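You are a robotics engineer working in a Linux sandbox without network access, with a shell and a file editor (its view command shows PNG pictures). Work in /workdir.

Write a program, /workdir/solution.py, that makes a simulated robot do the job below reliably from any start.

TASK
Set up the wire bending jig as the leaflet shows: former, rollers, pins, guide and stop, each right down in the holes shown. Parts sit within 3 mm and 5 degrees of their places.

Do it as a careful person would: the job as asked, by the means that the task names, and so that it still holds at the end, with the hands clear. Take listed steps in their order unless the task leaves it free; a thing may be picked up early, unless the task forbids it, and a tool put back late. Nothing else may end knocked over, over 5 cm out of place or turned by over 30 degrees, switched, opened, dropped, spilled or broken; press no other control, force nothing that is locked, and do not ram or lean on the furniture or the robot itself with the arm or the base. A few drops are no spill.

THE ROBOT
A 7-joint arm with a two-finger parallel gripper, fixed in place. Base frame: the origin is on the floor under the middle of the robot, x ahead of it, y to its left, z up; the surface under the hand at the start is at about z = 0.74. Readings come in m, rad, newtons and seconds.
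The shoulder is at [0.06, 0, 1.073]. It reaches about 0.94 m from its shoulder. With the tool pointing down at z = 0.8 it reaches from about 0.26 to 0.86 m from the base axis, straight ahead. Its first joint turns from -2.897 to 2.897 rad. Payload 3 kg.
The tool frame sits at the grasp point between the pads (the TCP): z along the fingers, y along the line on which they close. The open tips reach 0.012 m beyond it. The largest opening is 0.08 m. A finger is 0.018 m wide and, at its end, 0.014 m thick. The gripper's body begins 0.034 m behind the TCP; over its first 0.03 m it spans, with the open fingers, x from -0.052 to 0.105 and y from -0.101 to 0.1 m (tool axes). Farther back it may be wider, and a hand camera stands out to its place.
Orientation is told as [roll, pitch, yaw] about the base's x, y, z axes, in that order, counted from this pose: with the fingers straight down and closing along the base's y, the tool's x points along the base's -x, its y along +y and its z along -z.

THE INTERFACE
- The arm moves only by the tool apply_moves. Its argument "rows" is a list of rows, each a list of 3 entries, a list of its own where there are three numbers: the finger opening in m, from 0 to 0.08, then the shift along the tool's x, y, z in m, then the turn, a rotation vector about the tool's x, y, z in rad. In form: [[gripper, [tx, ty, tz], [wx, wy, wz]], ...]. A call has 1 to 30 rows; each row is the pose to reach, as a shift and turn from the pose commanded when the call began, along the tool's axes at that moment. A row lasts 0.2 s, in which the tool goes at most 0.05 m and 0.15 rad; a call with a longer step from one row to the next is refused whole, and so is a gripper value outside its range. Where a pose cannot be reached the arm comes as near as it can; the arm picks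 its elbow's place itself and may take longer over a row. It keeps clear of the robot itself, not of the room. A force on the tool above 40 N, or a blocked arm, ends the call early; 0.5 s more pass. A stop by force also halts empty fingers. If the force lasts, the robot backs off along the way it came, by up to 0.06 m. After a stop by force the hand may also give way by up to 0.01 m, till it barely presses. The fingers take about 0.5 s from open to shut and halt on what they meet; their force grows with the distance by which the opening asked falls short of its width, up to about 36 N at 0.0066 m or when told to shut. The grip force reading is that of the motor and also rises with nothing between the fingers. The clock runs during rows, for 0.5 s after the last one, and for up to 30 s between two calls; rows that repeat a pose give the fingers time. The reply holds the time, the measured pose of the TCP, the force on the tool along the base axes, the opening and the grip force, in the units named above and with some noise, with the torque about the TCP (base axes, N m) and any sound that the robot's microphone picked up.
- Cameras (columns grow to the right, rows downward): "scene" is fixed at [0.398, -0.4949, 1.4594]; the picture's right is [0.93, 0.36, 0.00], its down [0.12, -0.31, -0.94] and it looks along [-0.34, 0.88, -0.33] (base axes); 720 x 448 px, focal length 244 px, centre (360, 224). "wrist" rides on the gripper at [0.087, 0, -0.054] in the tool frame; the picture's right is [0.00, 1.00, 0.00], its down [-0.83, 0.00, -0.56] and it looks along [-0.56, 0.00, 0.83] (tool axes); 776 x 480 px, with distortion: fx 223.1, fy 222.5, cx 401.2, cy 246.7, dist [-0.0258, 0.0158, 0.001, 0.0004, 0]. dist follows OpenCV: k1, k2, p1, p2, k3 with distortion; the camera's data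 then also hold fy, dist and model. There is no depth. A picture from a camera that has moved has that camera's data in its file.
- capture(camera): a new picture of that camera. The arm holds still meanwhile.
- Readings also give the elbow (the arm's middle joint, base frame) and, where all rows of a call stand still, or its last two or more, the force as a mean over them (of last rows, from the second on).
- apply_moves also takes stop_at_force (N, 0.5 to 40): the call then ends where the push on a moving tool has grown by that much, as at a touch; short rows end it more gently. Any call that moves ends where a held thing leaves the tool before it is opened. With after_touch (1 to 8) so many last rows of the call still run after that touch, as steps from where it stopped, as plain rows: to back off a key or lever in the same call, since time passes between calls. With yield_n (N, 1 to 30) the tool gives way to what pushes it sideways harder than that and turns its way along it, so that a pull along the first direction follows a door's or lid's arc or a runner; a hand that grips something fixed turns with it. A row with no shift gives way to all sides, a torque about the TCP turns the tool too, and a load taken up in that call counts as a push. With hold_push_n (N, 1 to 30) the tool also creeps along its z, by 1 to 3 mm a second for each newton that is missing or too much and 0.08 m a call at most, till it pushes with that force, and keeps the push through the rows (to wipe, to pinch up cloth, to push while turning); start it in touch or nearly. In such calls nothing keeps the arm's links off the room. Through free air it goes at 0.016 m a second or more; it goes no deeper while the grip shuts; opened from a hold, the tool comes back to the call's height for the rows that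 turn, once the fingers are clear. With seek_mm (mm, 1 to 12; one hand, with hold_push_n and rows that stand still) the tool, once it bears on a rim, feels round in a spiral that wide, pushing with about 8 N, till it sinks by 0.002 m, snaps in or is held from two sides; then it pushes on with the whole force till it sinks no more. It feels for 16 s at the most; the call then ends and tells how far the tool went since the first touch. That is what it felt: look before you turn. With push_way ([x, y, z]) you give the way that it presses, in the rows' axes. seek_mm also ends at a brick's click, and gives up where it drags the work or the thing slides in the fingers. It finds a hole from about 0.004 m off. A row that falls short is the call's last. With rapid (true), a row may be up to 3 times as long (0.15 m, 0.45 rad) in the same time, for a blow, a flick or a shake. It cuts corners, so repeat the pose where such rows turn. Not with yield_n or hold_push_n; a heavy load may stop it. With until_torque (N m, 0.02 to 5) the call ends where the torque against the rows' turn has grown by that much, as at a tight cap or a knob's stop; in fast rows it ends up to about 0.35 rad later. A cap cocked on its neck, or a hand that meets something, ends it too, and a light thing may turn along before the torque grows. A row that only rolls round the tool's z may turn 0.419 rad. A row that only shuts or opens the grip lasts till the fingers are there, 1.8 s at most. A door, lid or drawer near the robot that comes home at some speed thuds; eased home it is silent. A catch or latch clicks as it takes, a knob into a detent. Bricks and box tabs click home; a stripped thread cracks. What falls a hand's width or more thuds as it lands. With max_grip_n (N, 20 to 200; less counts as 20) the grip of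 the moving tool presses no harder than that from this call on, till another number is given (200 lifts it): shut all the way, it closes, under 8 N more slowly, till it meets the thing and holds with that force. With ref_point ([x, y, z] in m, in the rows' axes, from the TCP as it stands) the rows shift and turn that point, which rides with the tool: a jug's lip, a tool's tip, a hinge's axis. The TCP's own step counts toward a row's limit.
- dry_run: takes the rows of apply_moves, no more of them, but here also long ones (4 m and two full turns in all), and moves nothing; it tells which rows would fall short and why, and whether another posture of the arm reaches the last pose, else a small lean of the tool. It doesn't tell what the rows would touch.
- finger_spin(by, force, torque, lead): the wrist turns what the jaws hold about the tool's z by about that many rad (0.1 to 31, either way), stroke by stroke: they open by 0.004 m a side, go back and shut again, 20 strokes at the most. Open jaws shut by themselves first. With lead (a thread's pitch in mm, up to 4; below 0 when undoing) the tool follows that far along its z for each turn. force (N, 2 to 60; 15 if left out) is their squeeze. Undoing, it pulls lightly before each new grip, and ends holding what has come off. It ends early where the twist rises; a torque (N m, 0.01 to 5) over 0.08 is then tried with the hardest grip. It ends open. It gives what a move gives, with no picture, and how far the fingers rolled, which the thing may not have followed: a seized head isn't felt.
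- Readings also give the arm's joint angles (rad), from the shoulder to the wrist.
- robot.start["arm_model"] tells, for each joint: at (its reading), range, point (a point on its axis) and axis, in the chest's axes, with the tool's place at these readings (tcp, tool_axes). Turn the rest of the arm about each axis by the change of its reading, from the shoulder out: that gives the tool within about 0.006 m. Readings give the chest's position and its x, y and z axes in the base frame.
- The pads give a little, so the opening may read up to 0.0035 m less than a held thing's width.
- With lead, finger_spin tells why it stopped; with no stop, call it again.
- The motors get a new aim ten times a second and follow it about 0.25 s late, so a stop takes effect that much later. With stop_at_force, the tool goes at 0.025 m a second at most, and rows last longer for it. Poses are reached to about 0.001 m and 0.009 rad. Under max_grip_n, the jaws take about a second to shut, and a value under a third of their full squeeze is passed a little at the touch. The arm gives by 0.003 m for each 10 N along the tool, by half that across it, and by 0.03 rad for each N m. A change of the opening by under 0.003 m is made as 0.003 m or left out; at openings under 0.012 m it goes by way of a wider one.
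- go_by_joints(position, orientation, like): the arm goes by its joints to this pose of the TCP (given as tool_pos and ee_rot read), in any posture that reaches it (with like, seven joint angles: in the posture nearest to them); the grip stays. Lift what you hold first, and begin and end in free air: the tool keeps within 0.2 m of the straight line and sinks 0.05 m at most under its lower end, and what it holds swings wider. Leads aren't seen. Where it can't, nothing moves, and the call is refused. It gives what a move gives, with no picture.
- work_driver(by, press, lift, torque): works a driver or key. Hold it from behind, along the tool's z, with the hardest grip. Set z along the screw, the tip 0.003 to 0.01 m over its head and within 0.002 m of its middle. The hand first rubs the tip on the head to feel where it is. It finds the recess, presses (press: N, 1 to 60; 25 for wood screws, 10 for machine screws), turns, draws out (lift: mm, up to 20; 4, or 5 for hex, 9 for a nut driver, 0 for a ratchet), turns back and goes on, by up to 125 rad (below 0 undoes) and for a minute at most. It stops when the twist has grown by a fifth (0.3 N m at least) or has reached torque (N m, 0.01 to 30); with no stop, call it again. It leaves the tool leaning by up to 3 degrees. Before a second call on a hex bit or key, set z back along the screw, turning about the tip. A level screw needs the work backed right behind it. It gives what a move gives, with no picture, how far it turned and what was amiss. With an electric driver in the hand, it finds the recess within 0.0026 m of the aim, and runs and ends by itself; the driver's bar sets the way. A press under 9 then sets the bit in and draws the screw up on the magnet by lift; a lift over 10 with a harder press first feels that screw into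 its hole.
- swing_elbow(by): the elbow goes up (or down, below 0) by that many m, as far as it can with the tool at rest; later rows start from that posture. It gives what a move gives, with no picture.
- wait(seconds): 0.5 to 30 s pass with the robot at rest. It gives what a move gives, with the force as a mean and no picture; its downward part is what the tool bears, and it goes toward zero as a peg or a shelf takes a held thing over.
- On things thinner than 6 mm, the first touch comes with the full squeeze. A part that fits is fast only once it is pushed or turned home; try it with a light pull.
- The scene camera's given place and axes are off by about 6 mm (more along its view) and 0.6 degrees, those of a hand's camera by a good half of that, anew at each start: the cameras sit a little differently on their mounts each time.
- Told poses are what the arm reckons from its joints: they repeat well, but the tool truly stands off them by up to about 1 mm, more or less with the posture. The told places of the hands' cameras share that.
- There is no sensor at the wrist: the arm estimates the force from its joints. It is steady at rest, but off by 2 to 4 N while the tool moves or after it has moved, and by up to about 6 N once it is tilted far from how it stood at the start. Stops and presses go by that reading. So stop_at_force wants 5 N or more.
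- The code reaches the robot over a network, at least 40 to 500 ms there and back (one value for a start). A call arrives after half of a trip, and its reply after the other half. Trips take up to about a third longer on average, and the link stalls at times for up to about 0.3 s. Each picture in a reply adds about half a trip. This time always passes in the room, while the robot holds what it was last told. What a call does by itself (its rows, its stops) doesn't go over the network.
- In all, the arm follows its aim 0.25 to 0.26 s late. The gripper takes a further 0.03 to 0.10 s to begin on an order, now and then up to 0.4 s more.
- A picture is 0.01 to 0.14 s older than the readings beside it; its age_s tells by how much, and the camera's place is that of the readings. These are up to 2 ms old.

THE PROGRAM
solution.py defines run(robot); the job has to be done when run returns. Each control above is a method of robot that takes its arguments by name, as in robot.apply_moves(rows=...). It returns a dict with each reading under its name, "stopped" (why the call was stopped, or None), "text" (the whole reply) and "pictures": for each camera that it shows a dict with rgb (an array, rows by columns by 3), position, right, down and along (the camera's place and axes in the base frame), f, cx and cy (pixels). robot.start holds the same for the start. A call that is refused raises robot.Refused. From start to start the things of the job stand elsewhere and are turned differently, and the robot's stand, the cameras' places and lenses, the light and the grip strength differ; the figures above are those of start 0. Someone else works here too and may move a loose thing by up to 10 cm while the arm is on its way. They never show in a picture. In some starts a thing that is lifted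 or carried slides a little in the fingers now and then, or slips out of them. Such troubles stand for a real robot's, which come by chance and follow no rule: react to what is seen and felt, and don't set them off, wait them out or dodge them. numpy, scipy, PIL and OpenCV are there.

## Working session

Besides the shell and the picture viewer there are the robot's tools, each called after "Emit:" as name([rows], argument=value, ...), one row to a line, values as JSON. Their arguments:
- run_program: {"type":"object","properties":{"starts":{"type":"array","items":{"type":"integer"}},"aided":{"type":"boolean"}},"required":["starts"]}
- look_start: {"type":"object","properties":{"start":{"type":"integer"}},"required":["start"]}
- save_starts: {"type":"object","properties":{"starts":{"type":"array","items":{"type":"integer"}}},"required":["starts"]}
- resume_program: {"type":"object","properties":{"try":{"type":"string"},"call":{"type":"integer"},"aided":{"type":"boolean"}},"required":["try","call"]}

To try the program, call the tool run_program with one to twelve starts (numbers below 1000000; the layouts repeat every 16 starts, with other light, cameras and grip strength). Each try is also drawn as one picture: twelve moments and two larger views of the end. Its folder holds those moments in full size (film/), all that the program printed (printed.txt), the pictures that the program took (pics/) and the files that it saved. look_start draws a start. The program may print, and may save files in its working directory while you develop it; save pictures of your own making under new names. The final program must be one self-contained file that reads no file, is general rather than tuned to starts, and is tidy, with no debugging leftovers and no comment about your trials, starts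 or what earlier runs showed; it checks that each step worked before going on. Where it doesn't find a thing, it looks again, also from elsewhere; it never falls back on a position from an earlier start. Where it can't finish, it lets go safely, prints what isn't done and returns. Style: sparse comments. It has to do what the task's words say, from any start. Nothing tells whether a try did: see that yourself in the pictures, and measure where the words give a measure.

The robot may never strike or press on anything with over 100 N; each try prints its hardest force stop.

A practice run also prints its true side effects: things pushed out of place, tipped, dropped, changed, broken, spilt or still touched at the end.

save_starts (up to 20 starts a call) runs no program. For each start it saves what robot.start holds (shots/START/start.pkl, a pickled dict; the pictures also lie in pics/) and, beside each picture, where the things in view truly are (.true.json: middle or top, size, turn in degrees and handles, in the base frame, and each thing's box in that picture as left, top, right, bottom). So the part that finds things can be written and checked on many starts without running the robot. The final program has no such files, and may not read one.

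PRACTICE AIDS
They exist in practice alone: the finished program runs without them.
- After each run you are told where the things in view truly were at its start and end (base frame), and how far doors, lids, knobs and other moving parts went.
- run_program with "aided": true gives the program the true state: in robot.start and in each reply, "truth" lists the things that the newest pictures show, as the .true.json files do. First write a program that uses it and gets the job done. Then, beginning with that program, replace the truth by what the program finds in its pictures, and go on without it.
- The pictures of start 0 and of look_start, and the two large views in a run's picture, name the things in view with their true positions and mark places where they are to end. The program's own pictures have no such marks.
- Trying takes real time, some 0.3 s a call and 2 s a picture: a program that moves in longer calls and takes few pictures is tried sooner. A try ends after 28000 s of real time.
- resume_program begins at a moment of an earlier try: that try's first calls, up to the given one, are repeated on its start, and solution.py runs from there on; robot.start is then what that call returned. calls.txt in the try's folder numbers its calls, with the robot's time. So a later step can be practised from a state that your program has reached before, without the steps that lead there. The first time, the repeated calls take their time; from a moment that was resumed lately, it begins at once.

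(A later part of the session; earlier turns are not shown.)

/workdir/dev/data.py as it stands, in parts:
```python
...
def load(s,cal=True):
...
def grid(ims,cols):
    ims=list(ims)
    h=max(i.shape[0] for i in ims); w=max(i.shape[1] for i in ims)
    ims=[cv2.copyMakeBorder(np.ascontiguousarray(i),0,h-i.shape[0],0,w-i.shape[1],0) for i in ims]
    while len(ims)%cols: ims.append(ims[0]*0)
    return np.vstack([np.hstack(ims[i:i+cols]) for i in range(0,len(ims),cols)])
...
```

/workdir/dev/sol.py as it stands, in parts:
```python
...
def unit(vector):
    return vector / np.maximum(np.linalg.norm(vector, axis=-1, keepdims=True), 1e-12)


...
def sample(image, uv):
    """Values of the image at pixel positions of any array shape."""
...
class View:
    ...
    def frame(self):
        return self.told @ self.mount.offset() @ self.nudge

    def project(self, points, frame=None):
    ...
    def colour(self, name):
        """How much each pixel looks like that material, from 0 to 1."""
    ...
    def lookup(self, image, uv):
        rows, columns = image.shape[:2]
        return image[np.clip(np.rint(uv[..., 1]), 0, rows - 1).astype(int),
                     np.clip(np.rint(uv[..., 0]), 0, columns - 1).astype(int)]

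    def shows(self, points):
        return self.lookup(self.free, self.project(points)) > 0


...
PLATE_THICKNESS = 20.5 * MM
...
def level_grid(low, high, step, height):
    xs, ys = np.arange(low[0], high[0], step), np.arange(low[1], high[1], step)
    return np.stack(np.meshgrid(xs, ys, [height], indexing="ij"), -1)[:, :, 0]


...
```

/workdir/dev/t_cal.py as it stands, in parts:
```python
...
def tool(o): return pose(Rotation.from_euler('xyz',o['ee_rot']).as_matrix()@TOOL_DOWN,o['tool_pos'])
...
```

View /workdir/start0/pics/000_scene.png

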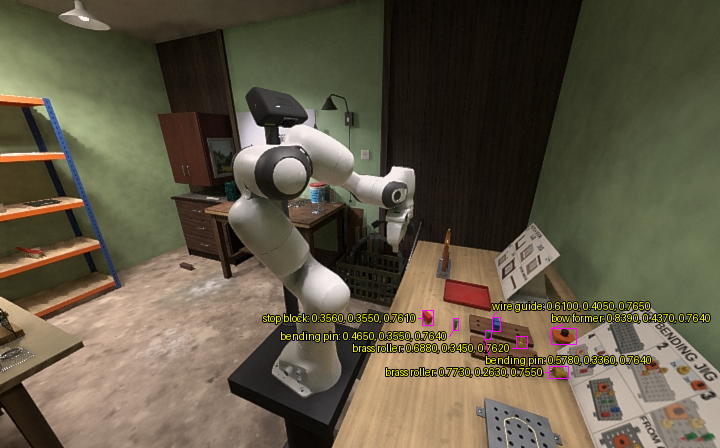

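View /workdir/start0/pics/000_wrist.png

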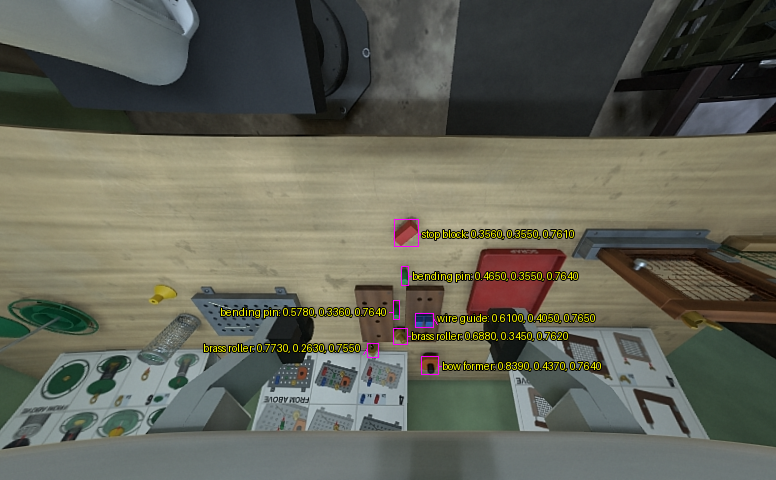

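```bash
cd /workdir; cat > dev/t6.py <<'E'
from data import *
s=int(sys.argv[1]); D=load(s)
vs=D['views']['survey']
cv2.imwrite('v/a.png',cv2.resize(grid([v.rgb[...,::-1] for v in vs],3),None,fx=0.8,fy=0.8,interpolation=cv2.INTER_AREA))
for v in vs: print(v.tool[:3,3])
print(D['plate'][:3,3])
E
python dev/t6.py 16
```

```text
[0.4377 0.6449 0.9995]
[0.4494 0.411  1.0003]
[0.4495 0.1619 1.    ]
[ 0.4492 -0.1383  0.9992]
[ 0.68   -0.138   0.9996]
[0.6796 0.1115 0.9994]
[0.6795 0.3115 0.9994]
[0.623  0.469  1.0003]
[0.5503 0.5522 1.0005]
[ 0.6248 -0.038   0.7631]
```

View /workdir/v/a.png

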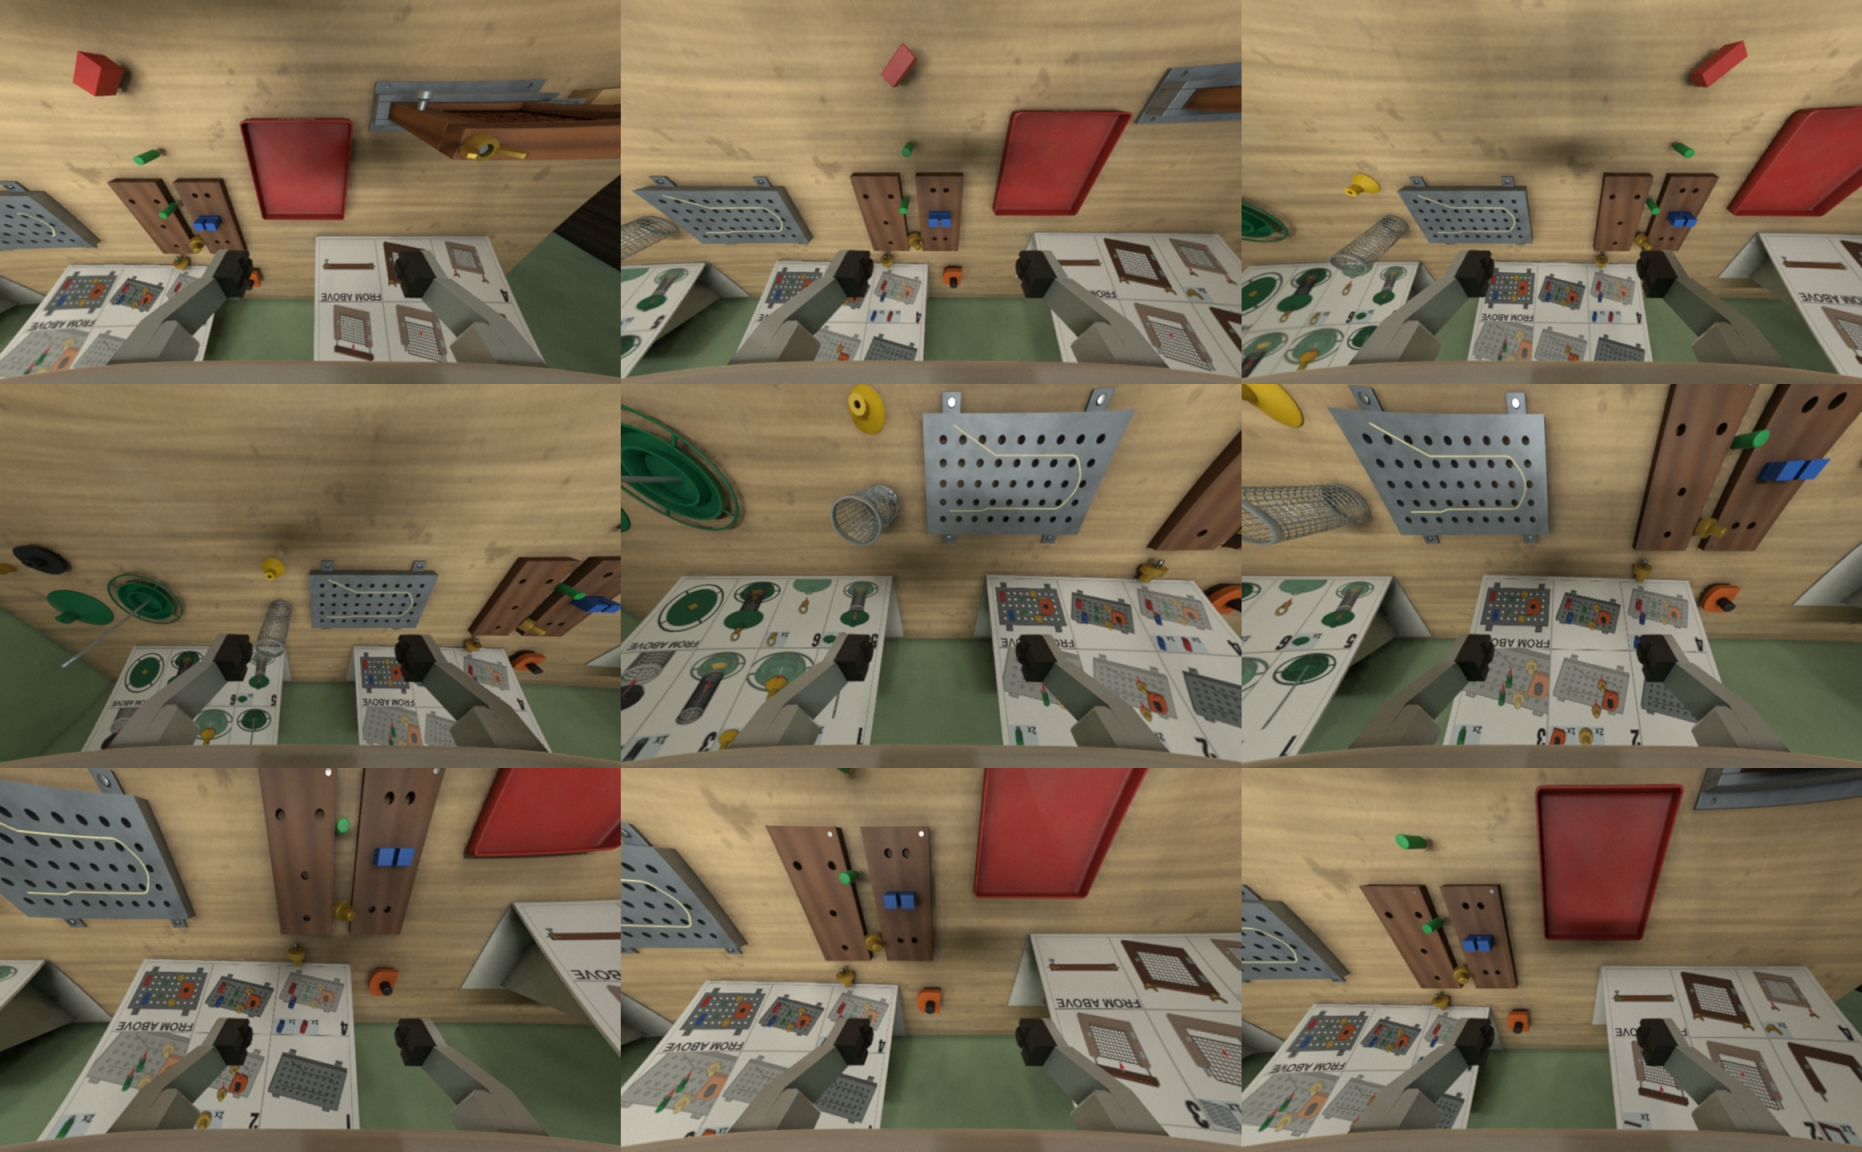

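```bash
cd /workdir; cat > dev/t7.py <<'E'
from data import *
ims=[]
for s in map(int,sys.argv[1:]):
    D=load(s); C=D['plate'][:3,3]
    vs=D['views']['survey']
    g=level_grid([0.3,C[1]-0.15],[1.0,C[1]+0.75],0.0015,0.757)
    best=np.full(g.shape[:2],-1.); out=np.zeros(g.shape,np.float32)
    for v in vs+D['views']['leaflet']+[x for k in range(7) for x in D['views'][k]]:
        e=v.frame[:3,3]; r=g-e; d=np.linalg.norm(r,axis=-1); q=(-r[...,2]/d)**3/d**0.3*v.shows(g)*((r@v.frame[:3,2])/d>0.5)
        m=q>best; best[m]=q[m]; out[m]=sample(v.image,v.project(g))[m]
    im=(255*(out/255)**0.8).astype(np.uint8)[::-1,::-1,::-1].copy()
    cv2.putText(im,'%d %.3f %.3f'%(s,C[0],C[1]),(5,20),0,0.6,(255,255,255),2)
    ims.append(im)
cv2.imwrite('v/a.png',grid(ims,3))
E
python dev/t7.py $(seq 16 24); cp v/a.png v/b.png;  python dev/t7.py $(seq 25 31)
```

```text
(no output)
```

View /workdir/v/b.png

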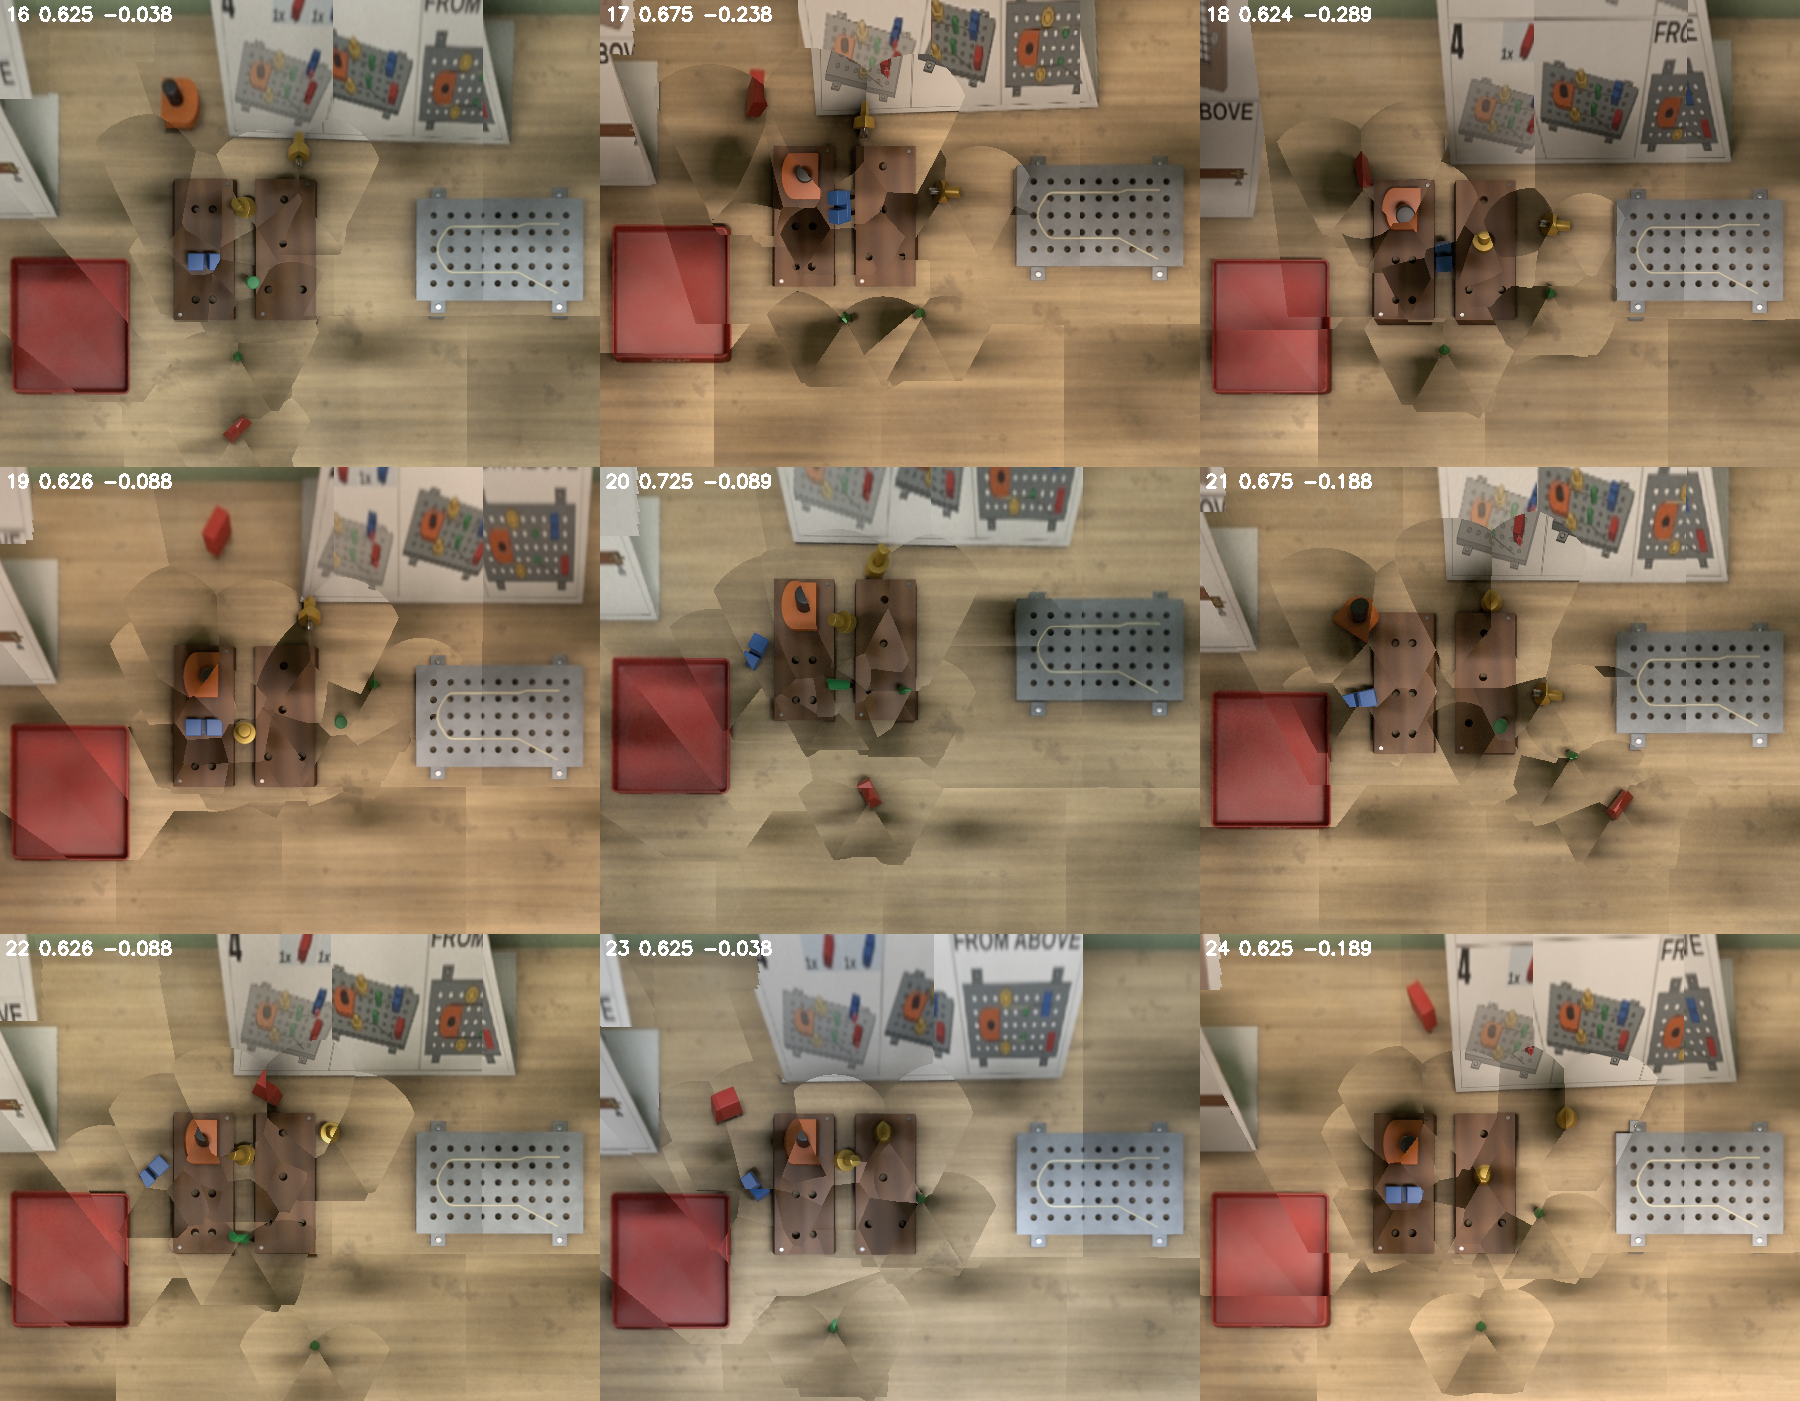

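View /workdir/v/a.png

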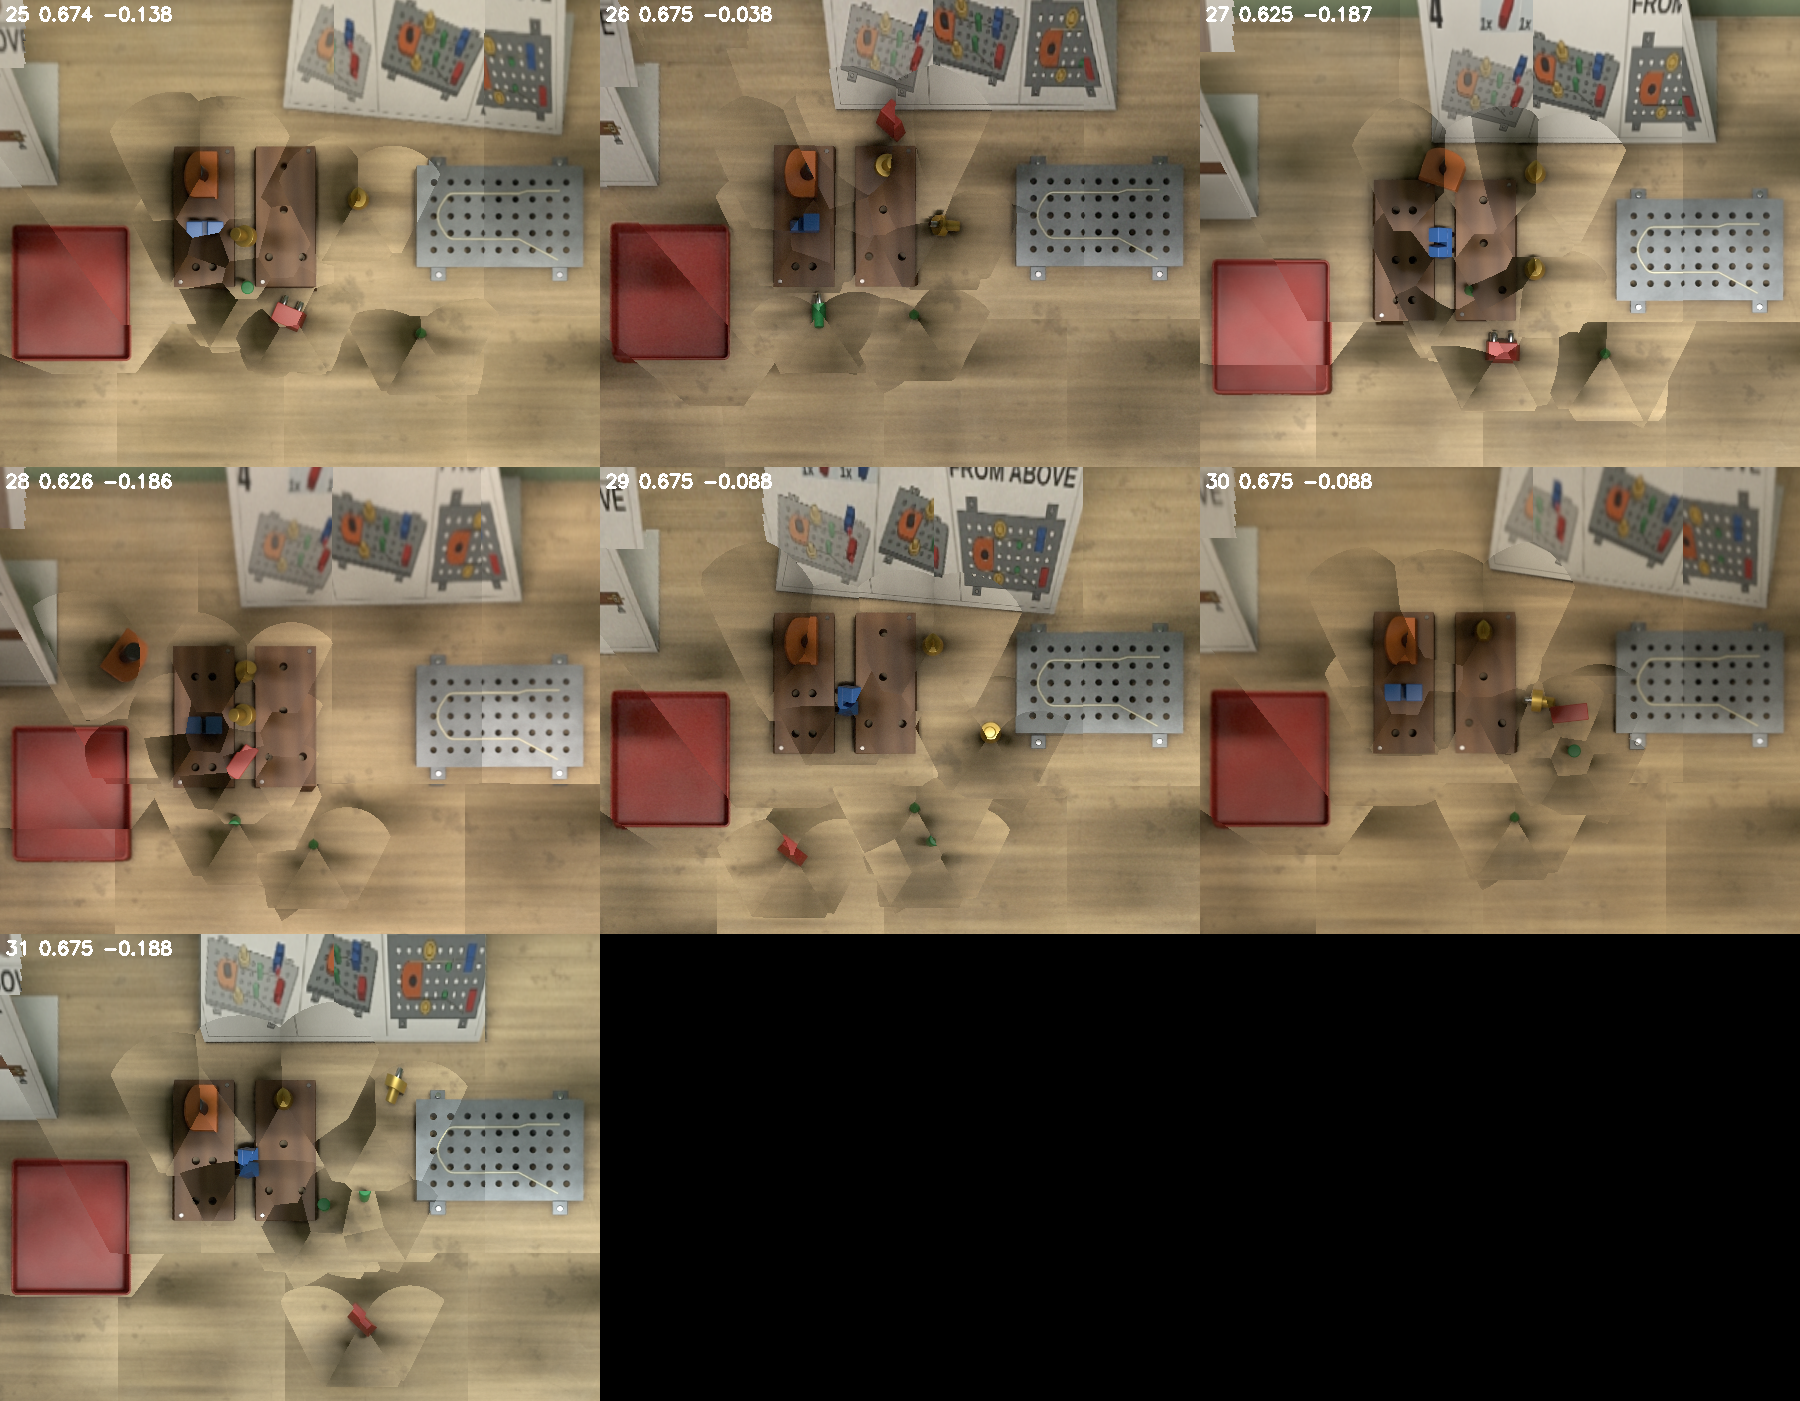

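```bash
cd /workdir; cat > dev/t8.py <<'E'
from data import *
D=load(16); C=D['plate'][:3,3]
for k,t in D['truth'].items(): print(t['name'],np.array(t['centre'])-[C[0],C[1],0],t['size'],t.get('yaw'),t.get('tilt'),[k for k in t if k not in('name','centre','size','yaw','tilt')])
print(D['start']['arm_model'])
for l in D['log']: print(l['tag'],np.round(l['o']['tool_pos'],3),np.round(l['o']['ee_rot'],2),np.round(l['o']['joint angles'],2),np.round(l['o']['elbow'],2))
E
python dev/t8.py
```

```text
bow former [0.2142 0.475  0.764 ] [0.053, 0.065, 0.048] 88.0 0 ['foot_top_z']
brass roller [0.1482 0.301  0.755 ] [0.031, 0.031, 0.048] 94.0 92 ['foot_top_z']
brass roller [0.0632 0.383  0.762 ] [0.031, 0.031, 0.048] -140.0 31 ['foot_top_z']
bending pin [-0.1598  0.393   0.764 ] [0.015, 0.015, 0.048] 145.0 0 ['foot_top_z']
bending pin [-0.0468  0.374   0.764 ] [0.015, 0.015, 0.048] -151.0 0 ['foot_top_z']
wire guide [-0.0148  0.443   0.765 ] [0.044, 0.02, 0.042] -90.0 0 ['foot_top_z']
stop block [-0.2688  0.393   0.761 ] [0.044, 0.02, 0.042] 134.0 0 ['foot_top_z']
wing nut [-0.2298  0.789   0.937 ] [0.038, 0.018, 0.022] -90.0 0 ['foot_top_z']
door rail [-0.2298  0.878   0.916 ] [0.2, 0.022, 0.02] -90.0 0 ['foot_top_z']
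rusty mesh [-0.2298  0.878   0.84  ] [0.156, 0.003, 0.129] -90.0 0 ['foot_top_z']
scrap tray [-0.1148  0.643   0.752 ] [0.175, 0.2, 0.024] -90.0 0 ['foot_top_z']
hutch door frame [-0.2388  0.878   0.841 ] [0.2, 0.039, 0.186] -90.0 0 ['foot_top_z']
hutch door leaflet [0.1492 0.878  0.873 ] [0.42, 0.193, 0.265] -90.0 0 ['foot_top_z']
feeder cone [-0.0798 -0.197   0.757 ] [0.046, 0.046, 0.033] -90.0 0 ['foot_top_z']
mesh tube [ 0.0302 -0.197   0.795 ] [0.056, 0.056, 0.11] -90.0 0 ['foot_top_z']
bending jig leaflet [0.2672 0.194  0.873 ] [0.42, 0.193, 0.265] -92.0 0 ['foot_top_z']
peanut feeder leaflet [ 0.2642 -0.412   0.873 ] [0.42, 0.193, 0.265] -90.0 0 ['foot_top_z']
{'at': [0.51889, -0.23387, 0.01222, 2.3651, 0.00419, 1.01089, 0.53023], 'range': [[-2.86234, 2.86234], [-1.72788, 1.72788], [-2.86234, 2.86234], [0.10472, 3.03687], [-2.86234, 2.86234], [-0.57596, 3.12414], [-3.64774, 2.07694]], 'point': [[0.06, 0.0, 0.0], [0.06, 0.0, 0.0], [-0.0036, -0.0363, 0.3074], [0.0656, 0.0044, 0.3265], [0.3841, 0.1909, 0.1922], [0.3841, 0.1909, 0.1922], [0.46, 0.2353, 0.0852]], 'axis': [[0.0, 0.0, 1.0], [-0.496, 0.8683, 0.0], [-0.2012, -0.1149, 0.9728], [-0.5063, 0.8624, -0.0028], [0.7312, 0.4275, -0.5316], [-0.5043, 0.8635, 0.0007], [-0.0008, 0.0004, -1.0]], 'slides': [False, False, False, False, False, False, False], 'tcp': [0.4599, 0.2354, -0.0148], 'tool_axes': [[-1.0, 0.0016, 0.0008], [0.0016, 1.0, 0.0004], [-0.0008, 0.0004, -1.0]]}
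survey [0.438 0.645 1.   ] [-0.  0. -0.] [ 0.89  0.73  0.23  1.19 -0.16  1.24  1.12] [0.22 0.22 1.25]
survey [0.45  0.411 1.   ] [ 0.  0. -0.] [ 0.61  0.13  0.2   2.09 -0.03  0.92  0.84] [0.15 0.08 1.38]
survey [0.449 0.162 1.   ] [ 0.  0. -0.] [ 0.4  -0.28 -0.    2.58  0.    0.85  0.39] [ 0.05 -0.    1.4 ]
survey [ 0.45  -0.138  0.999] [ 0.  0. -0.] [ 0.11 -0.34 -0.45  2.6  -0.19  0.86 -0.19] [ 0.03 -0.04  1.4 ]
survey [ 0.68  -0.138  0.999] [ 0.  0. -0.] [ 0.19  0.36 -0.45  1.81  0.18  1.01 -0.34] [ 0.24 -0.    1.34]
survey [0.68  0.112 0.999] [ 0.  0. -0.] [ 0.45  0.33 -0.3   1.84  0.11  1.    0.11] [0.23 0.06 1.35]
survey [0.68  0.311 1.   ] [-0.  0. -0.] [ 0.65  0.52 -0.23  1.53  0.13  1.1   0.39] [0.25 0.12 1.31]
survey [0.623 0.469 1.   ] [ 0.  0. -0.] [ 0.8   0.66 -0.16  1.3   0.1   1.19  0.64] [0.25 0.18 1.27]
survey [0.55  0.552 1.   ] [ 0.  0. -0.] [ 0.93  0.68 -0.12  1.26  0.08  1.21  0.81] [0.22 0.2  1.27]
leaflet [0.652 0.112 0.96 ] [-0.  -0.6  0. ] [ 0.68  0.22 -0.53  2.38 -0.34 -0.02  0.53] [0.19 0.06 1.37]
cal [ 0.624 -0.039  0.903] [ 0.   -0.25  0.  ] [-0.01  0.23 -0.05  2.34  0.09  0.32 -0.15] [ 0.21 -0.01  1.36]
cal [ 0.703 -0.038  0.867] [0.   0.35 0.  ] [ 0.    0.74 -0.07  1.47  0.03  1.29 -0.08] [ 0.33 -0.01  1.25]
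cal [ 0.624 -0.001  0.898] [-0.   0.   1.5] [-0.2   0.3   0.2   2.17 -0.09  0.68 -1.44] [ 0.23 -0.02  1.35]
cal [ 0.624 -0.077  0.898] [ 0.  -0.  -1.5] [ 0.12  0.32 -0.26  2.15  0.12  0.69  1.28] [0.24 0.   1.35]
0 [0.731 0.244 0.834] [-0.   0.  -1.1] [ 0.4   0.8  -0.07  1.49  0.06  0.85  1.41] [0.32 0.11 1.23]
0 [0.731 0.262 0.834] [0. 0. 0.] [ 0.27  0.83  0.13  1.46 -0.13  0.87  0.44] [0.33 0.09 1.23]
0 [0.731 0.283 0.834] [-0.   0.   1.1] [ 0.16  0.88  0.32  1.4  -0.32  0.91 -0.54] [0.35 0.07 1.21]
1 [0.587 0.356 0.844] [-0.   0.   1.1] [ 0.25  0.61  0.37  1.87 -0.32  0.72 -0.3 ] [0.29 0.09 1.29]
1 [0.6   0.337 0.843] [ 0.  0. -0.] [ 0.41  0.58  0.16  1.88 -0.13  0.69  0.64] [0.28 0.11 1.29]
1 [0.588 0.316 0.844] [ 0.   0.  -1.1] [ 0.59  0.52 -0.05  1.97  0.05  0.65  1.6 ] [0.25 0.12 1.31]
2 [0.698 0.325 0.841] [ 0.    0.   -1.09] [ 0.52  0.79 -0.06  1.49  0.06  0.86  1.53] [0.31 0.14 1.24]
2 [0.71  0.345 0.841] [-0.  0.  0.] [ 0.39  0.87  0.14  1.36 -0.13  0.93  0.55] [0.33 0.12 1.21]
2 [0.698 0.364 0.841] [-0.  -0.   1.1] [ 0.28  0.88  0.33  1.37 -0.31  0.93 -0.42] [0.34 0.1  1.21]
3 [0.474 0.375 0.844] [-0.  -0.   1.1] [ 0.29  0.44  0.43  2.18 -0.33  0.58 -0.14] [0.24 0.09 1.33]
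3 [0.488 0.355 0.844] [ 0.  0. -0.] [ 0.46  0.4   0.23  2.2  -0.17  0.56  0.81] [0.23 0.1  1.33]
3 [0.474 0.335 0.843] [ 0.   0.  -1.1] [ 0.64  0.34  0.03  2.29 -0.02  0.51  1.79] [0.21 0.11 1.34]
4 [0.366 0.335 0.84 ] [ 0.   0.  -1.1] [ 0.75  0.18  0.07  2.56 -0.03  0.4   1.95] [0.16 0.1  1.37]
4 [0.378 0.354 0.841] [ 0.  0. -0.] [ 0.59  0.24  0.23  2.48 -0.12  0.44  0.92] [0.18 0.1  1.36]
4 [0.366 0.375 0.84 ] [ 0.  -0.   1.1] [ 0.44  0.27  0.41  2.45 -0.25  0.45 -0.04] [0.19 0.1  1.36]
5 [0.62  0.425 0.844] [0.  0.  1.1] [ 0.4   0.78  0.3   1.56 -0.28  0.85 -0.3 ] [0.31 0.13 1.24]
5 [0.632 0.405 0.844] [0. 0. 0.] [ 0.53  0.74  0.1   1.57 -0.08  0.83  0.66] [0.29 0.15 1.25]
5 [0.62  0.386 0.844] [-0.   0.  -1.1] [ 0.7   0.69 -0.11  1.68  0.1   0.79  1.64] [0.27 0.16 1.27]
6 [0.712 0.406 0.843] [-0.   0.  -1.1] [ 0.62  1.   -0.11  1.12  0.11  1.04  1.61] [0.32 0.17 1.18]
6 [0.704 0.42  0.843] [-0.  0.  0.] [ 0.53  0.99  0.07  1.12 -0.07  1.04  0.61] [0.32 0.16 1.18]
6 [0.695 0.434 0.844] [-0.   0.   1.1] [ 0.44  1.01  0.25  1.12 -0.25  1.04 -0.4 ] [0.33 0.15 1.17]
```

```bash
cd /workdir; cat > dev/t8.py <<'E'
from data import *
for s in range(16,32):
    D=load(s); C=D['plate'][:3,3]
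    print(s,'start',np.round(D['start']['tool_pos'],2),np.round(D['start']['chest position'],3),[(t['name'],t['centre'],t['tilt'],t['yaw'],round(float(np.linalg.norm(np.array(t['centre'])+[0,0,0.015]-[0.06,0,1.073])),3)) for t in D['parts'] if np.linalg.norm(np.array(t['centre'])-[0.06,0,1.073])>0.80])
E
python dev/t8.py; cat shots/0/pics/000_wrist.true.json | head -c 1500
```

```text
16 start [0.46 0.24 1.06] [-0.     0.     1.073] [('brass roller', [0.773, 0.263, 0.755], 92, 94.0, 0.818), ('bow former', [0.839, 0.437, 0.764], 0, 88.0, 0.94)]
17 start [ 0.42 -0.24  1.02] [-0.    -0.     1.073] [('brass roller', [0.817, 0.115, 0.758], 72, 151.0, 0.822), ('stop block', [0.847, 0.28, 0.761], 0, 177.0, 0.887)]
18 start [ 0.4  -0.24  1.06] [0.    0.    1.073] []
19 start [0.23 0.39 1.06] [ 0.    -0.     1.073] [('brass roller', [0.777, 0.197, 0.755], 92, -79.0, 0.803), ('stop block', [0.886, 0.332, 0.761], 0, -28.0, 0.938)]
20 start [0.43 0.16 0.99] [-0.     0.     1.073] [('brass roller', [0.847, 0.249, 0.764], 0, 86.0, 0.876), ('brass roller', [0.766, 0.296, 0.761], 40, -21.0, 0.821), ('bow former', [0.785, 0.36, 0.768], 0, -90.0, 0.86), ('wire guide', [0.718, 0.426, 0.761], 0, 152.0, 0.838)]
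21 start [0.43 0.36 1.  ] [0.    0.    1.073] [('brass roller', [0.796, 0.124, 0.764], 0, -157.0, 0.802), ('bow former', [0.775, 0.323, 0.763], 26, 139.0, 0.838)]
22 start [ 0.5  -0.09  1.09] [-0.     0.     1.073] [('stop block', [0.758, 0.26, 0.761], 0, 61.0, 0.802)]
23 start [0.24 0.38 1.02] [ 0.    -0.     1.073] [('bow former', [0.685, 0.41, 0.768], 0, -90.0, 0.802), ('wire guide', [0.622, 0.479, 0.761], 0, -146.0, 0.796), ('stop block', [0.734, 0.52, 0.761], 0, 112.0, 0.902)]
24 start [ 0.42 -0.15  1.  ] [-0.     0.     1.073] [('stop block', [0.876, 0.225, 0.761], 0, 31.0, 0.897)]
25 start [0.35 0.44 1.09] [0.    0.    1.073] [('bow former', [0.735, 0.31, 0.768], 0, -90.0, 0.797)]
26 start [ 0.47 -0.09  1.01] [ 0.    -0.     1.073] [('stop block', [0.808, 0.275, 0.761], 0, 48.0, 0.85), ('brass roller', [0.75, 0.286, 0.768], 0, -90.0, 0.801), ('bow former', [0.735, 0.41, 0.768], 0, -90.0, 0.841)]
27 start [ 0.48 -0.2   1.02] [-0.    -0.     1.073] []
28 start [0.41 0.12 1.03] [-0.     0.     1.073] [('bow former', [0.712, 0.372, 0.764], 0, 55.0, 0.806)]
29 start [0.41 0.02 1.07] [ 0.    -0.     1.073] [('bow former', [0.735, 0.36, 0.768], 0, -90.0, 0.818)]
30 start [ 0.51 -0.09  1.07] [-0.    -0.     1.073] [('bow former', [0.735, 0.36, 0.768], 0, -90.0, 0.818)]
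31 start [0.51 0.1  1.01] [-0.     0.     1.073] []
{"time_s": 0.0, "things": [{"name": "bow former", "centre": [0.839, 0.437, 0.764], "size": [0.053, 0.065, 0.048], "yaw": 88.0, "tilt": 0, "foot_top_z": [0.74, 0.788], "box": [421, 356, 438, 374]}, {"name": "brass roller", "centre": [0.773, 0.263, 0.755], "size": [0.031, 0.031, 0.048], "yaw": 94.0, "tilt": 92, "foot_top_z": [0.733, 0.777], "box": [367, 343, 378, 357]}, {"name": "brass roller", "centre": [0.688, 0.345, 0.762], "size": [0.031, 0.031, 0.048], "yaw": -140.0, "tilt": 31, "foot_top_z": [0.731, 0.794], "box": [393, 328, 407, 344]}, {"name": "bending pin", "centre": [0.465, 0.355, 0.764], "size": [0.015, 0.015, 0.048], "yaw": 145.0, "tilt": 0, "foot_top_z": [0.74, 0.788], "box": [401, 266, 408, 285]}, {"name": "bending pin", "centre": [0.578, 0.336, 0.764], "size": [0.015, 0.015, 0.048], "yaw": -151.0, "tilt": 0, "foot_top_z": [0.74, 0.788], "box": [393, 300, 399, 319]}, {"name": "wire guide", "centre": [0.61, 0.405, 0.765], "size": [0.044, 0.02, 0.042], "yaw": -90.0, "tilt": 0, "foot_top_z": [0.744, 0.786], "box": [415, 313, 433, 327]}, {"name": "stop block", "centre": [0.356, 0.355, 0.761], "size": [0.044, 0.02, 0.042], "yaw": 134.0, "tilt": 0, "foot_top_z": [0.74, 0.782], "box": [394, 219, 418, 246]}]}
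```

```bash
cd /workdir; cat > dev/t9.py <<'E'
from data import *
ims=[]
for s in map(int,sys.argv[1:]):
    D=load(s); C=D['plate'][:3,3]; lev=C[2]-PLATE_THICKNESS
    vs=D['views']['survey']+D['views']['cal']+D['views']['leaflet']
    def votes(name,h):
        g=level_grid([0.2,C[1]-0.6],[1.0,C[1]+1.05],0.003,lev+h); n=0;t=0
        for v in vs:
            uv=v.project(g); r=unit(g-v.frame[:3,3]); seen=(v.lookup(v.free,uv)>0)&(r[...,2]<-0.4)
            n=n+seen; t=t+seen*v.lookup(v.colour(name),uv)/255
        return t/np.maximum(n,1),n
    b,n=votes('bench',0.004); w,_=votes('wood',0.018); p,_=votes('paper',0.002)
    im=(np.stack([p,b,w],-1)*255*(n>1)[...,None]).astype(np.uint8)[::-1,::-1].copy()
    cv2.putText(im,'%d'%s,(5,20),0,0.6,(255,255,255),2)
    ims.append(im)
cv2.imwrite('v/a.png',grid(ims,3))
E
python dev/t9.py $(seq 16 30)
```

```text
(no output)
```

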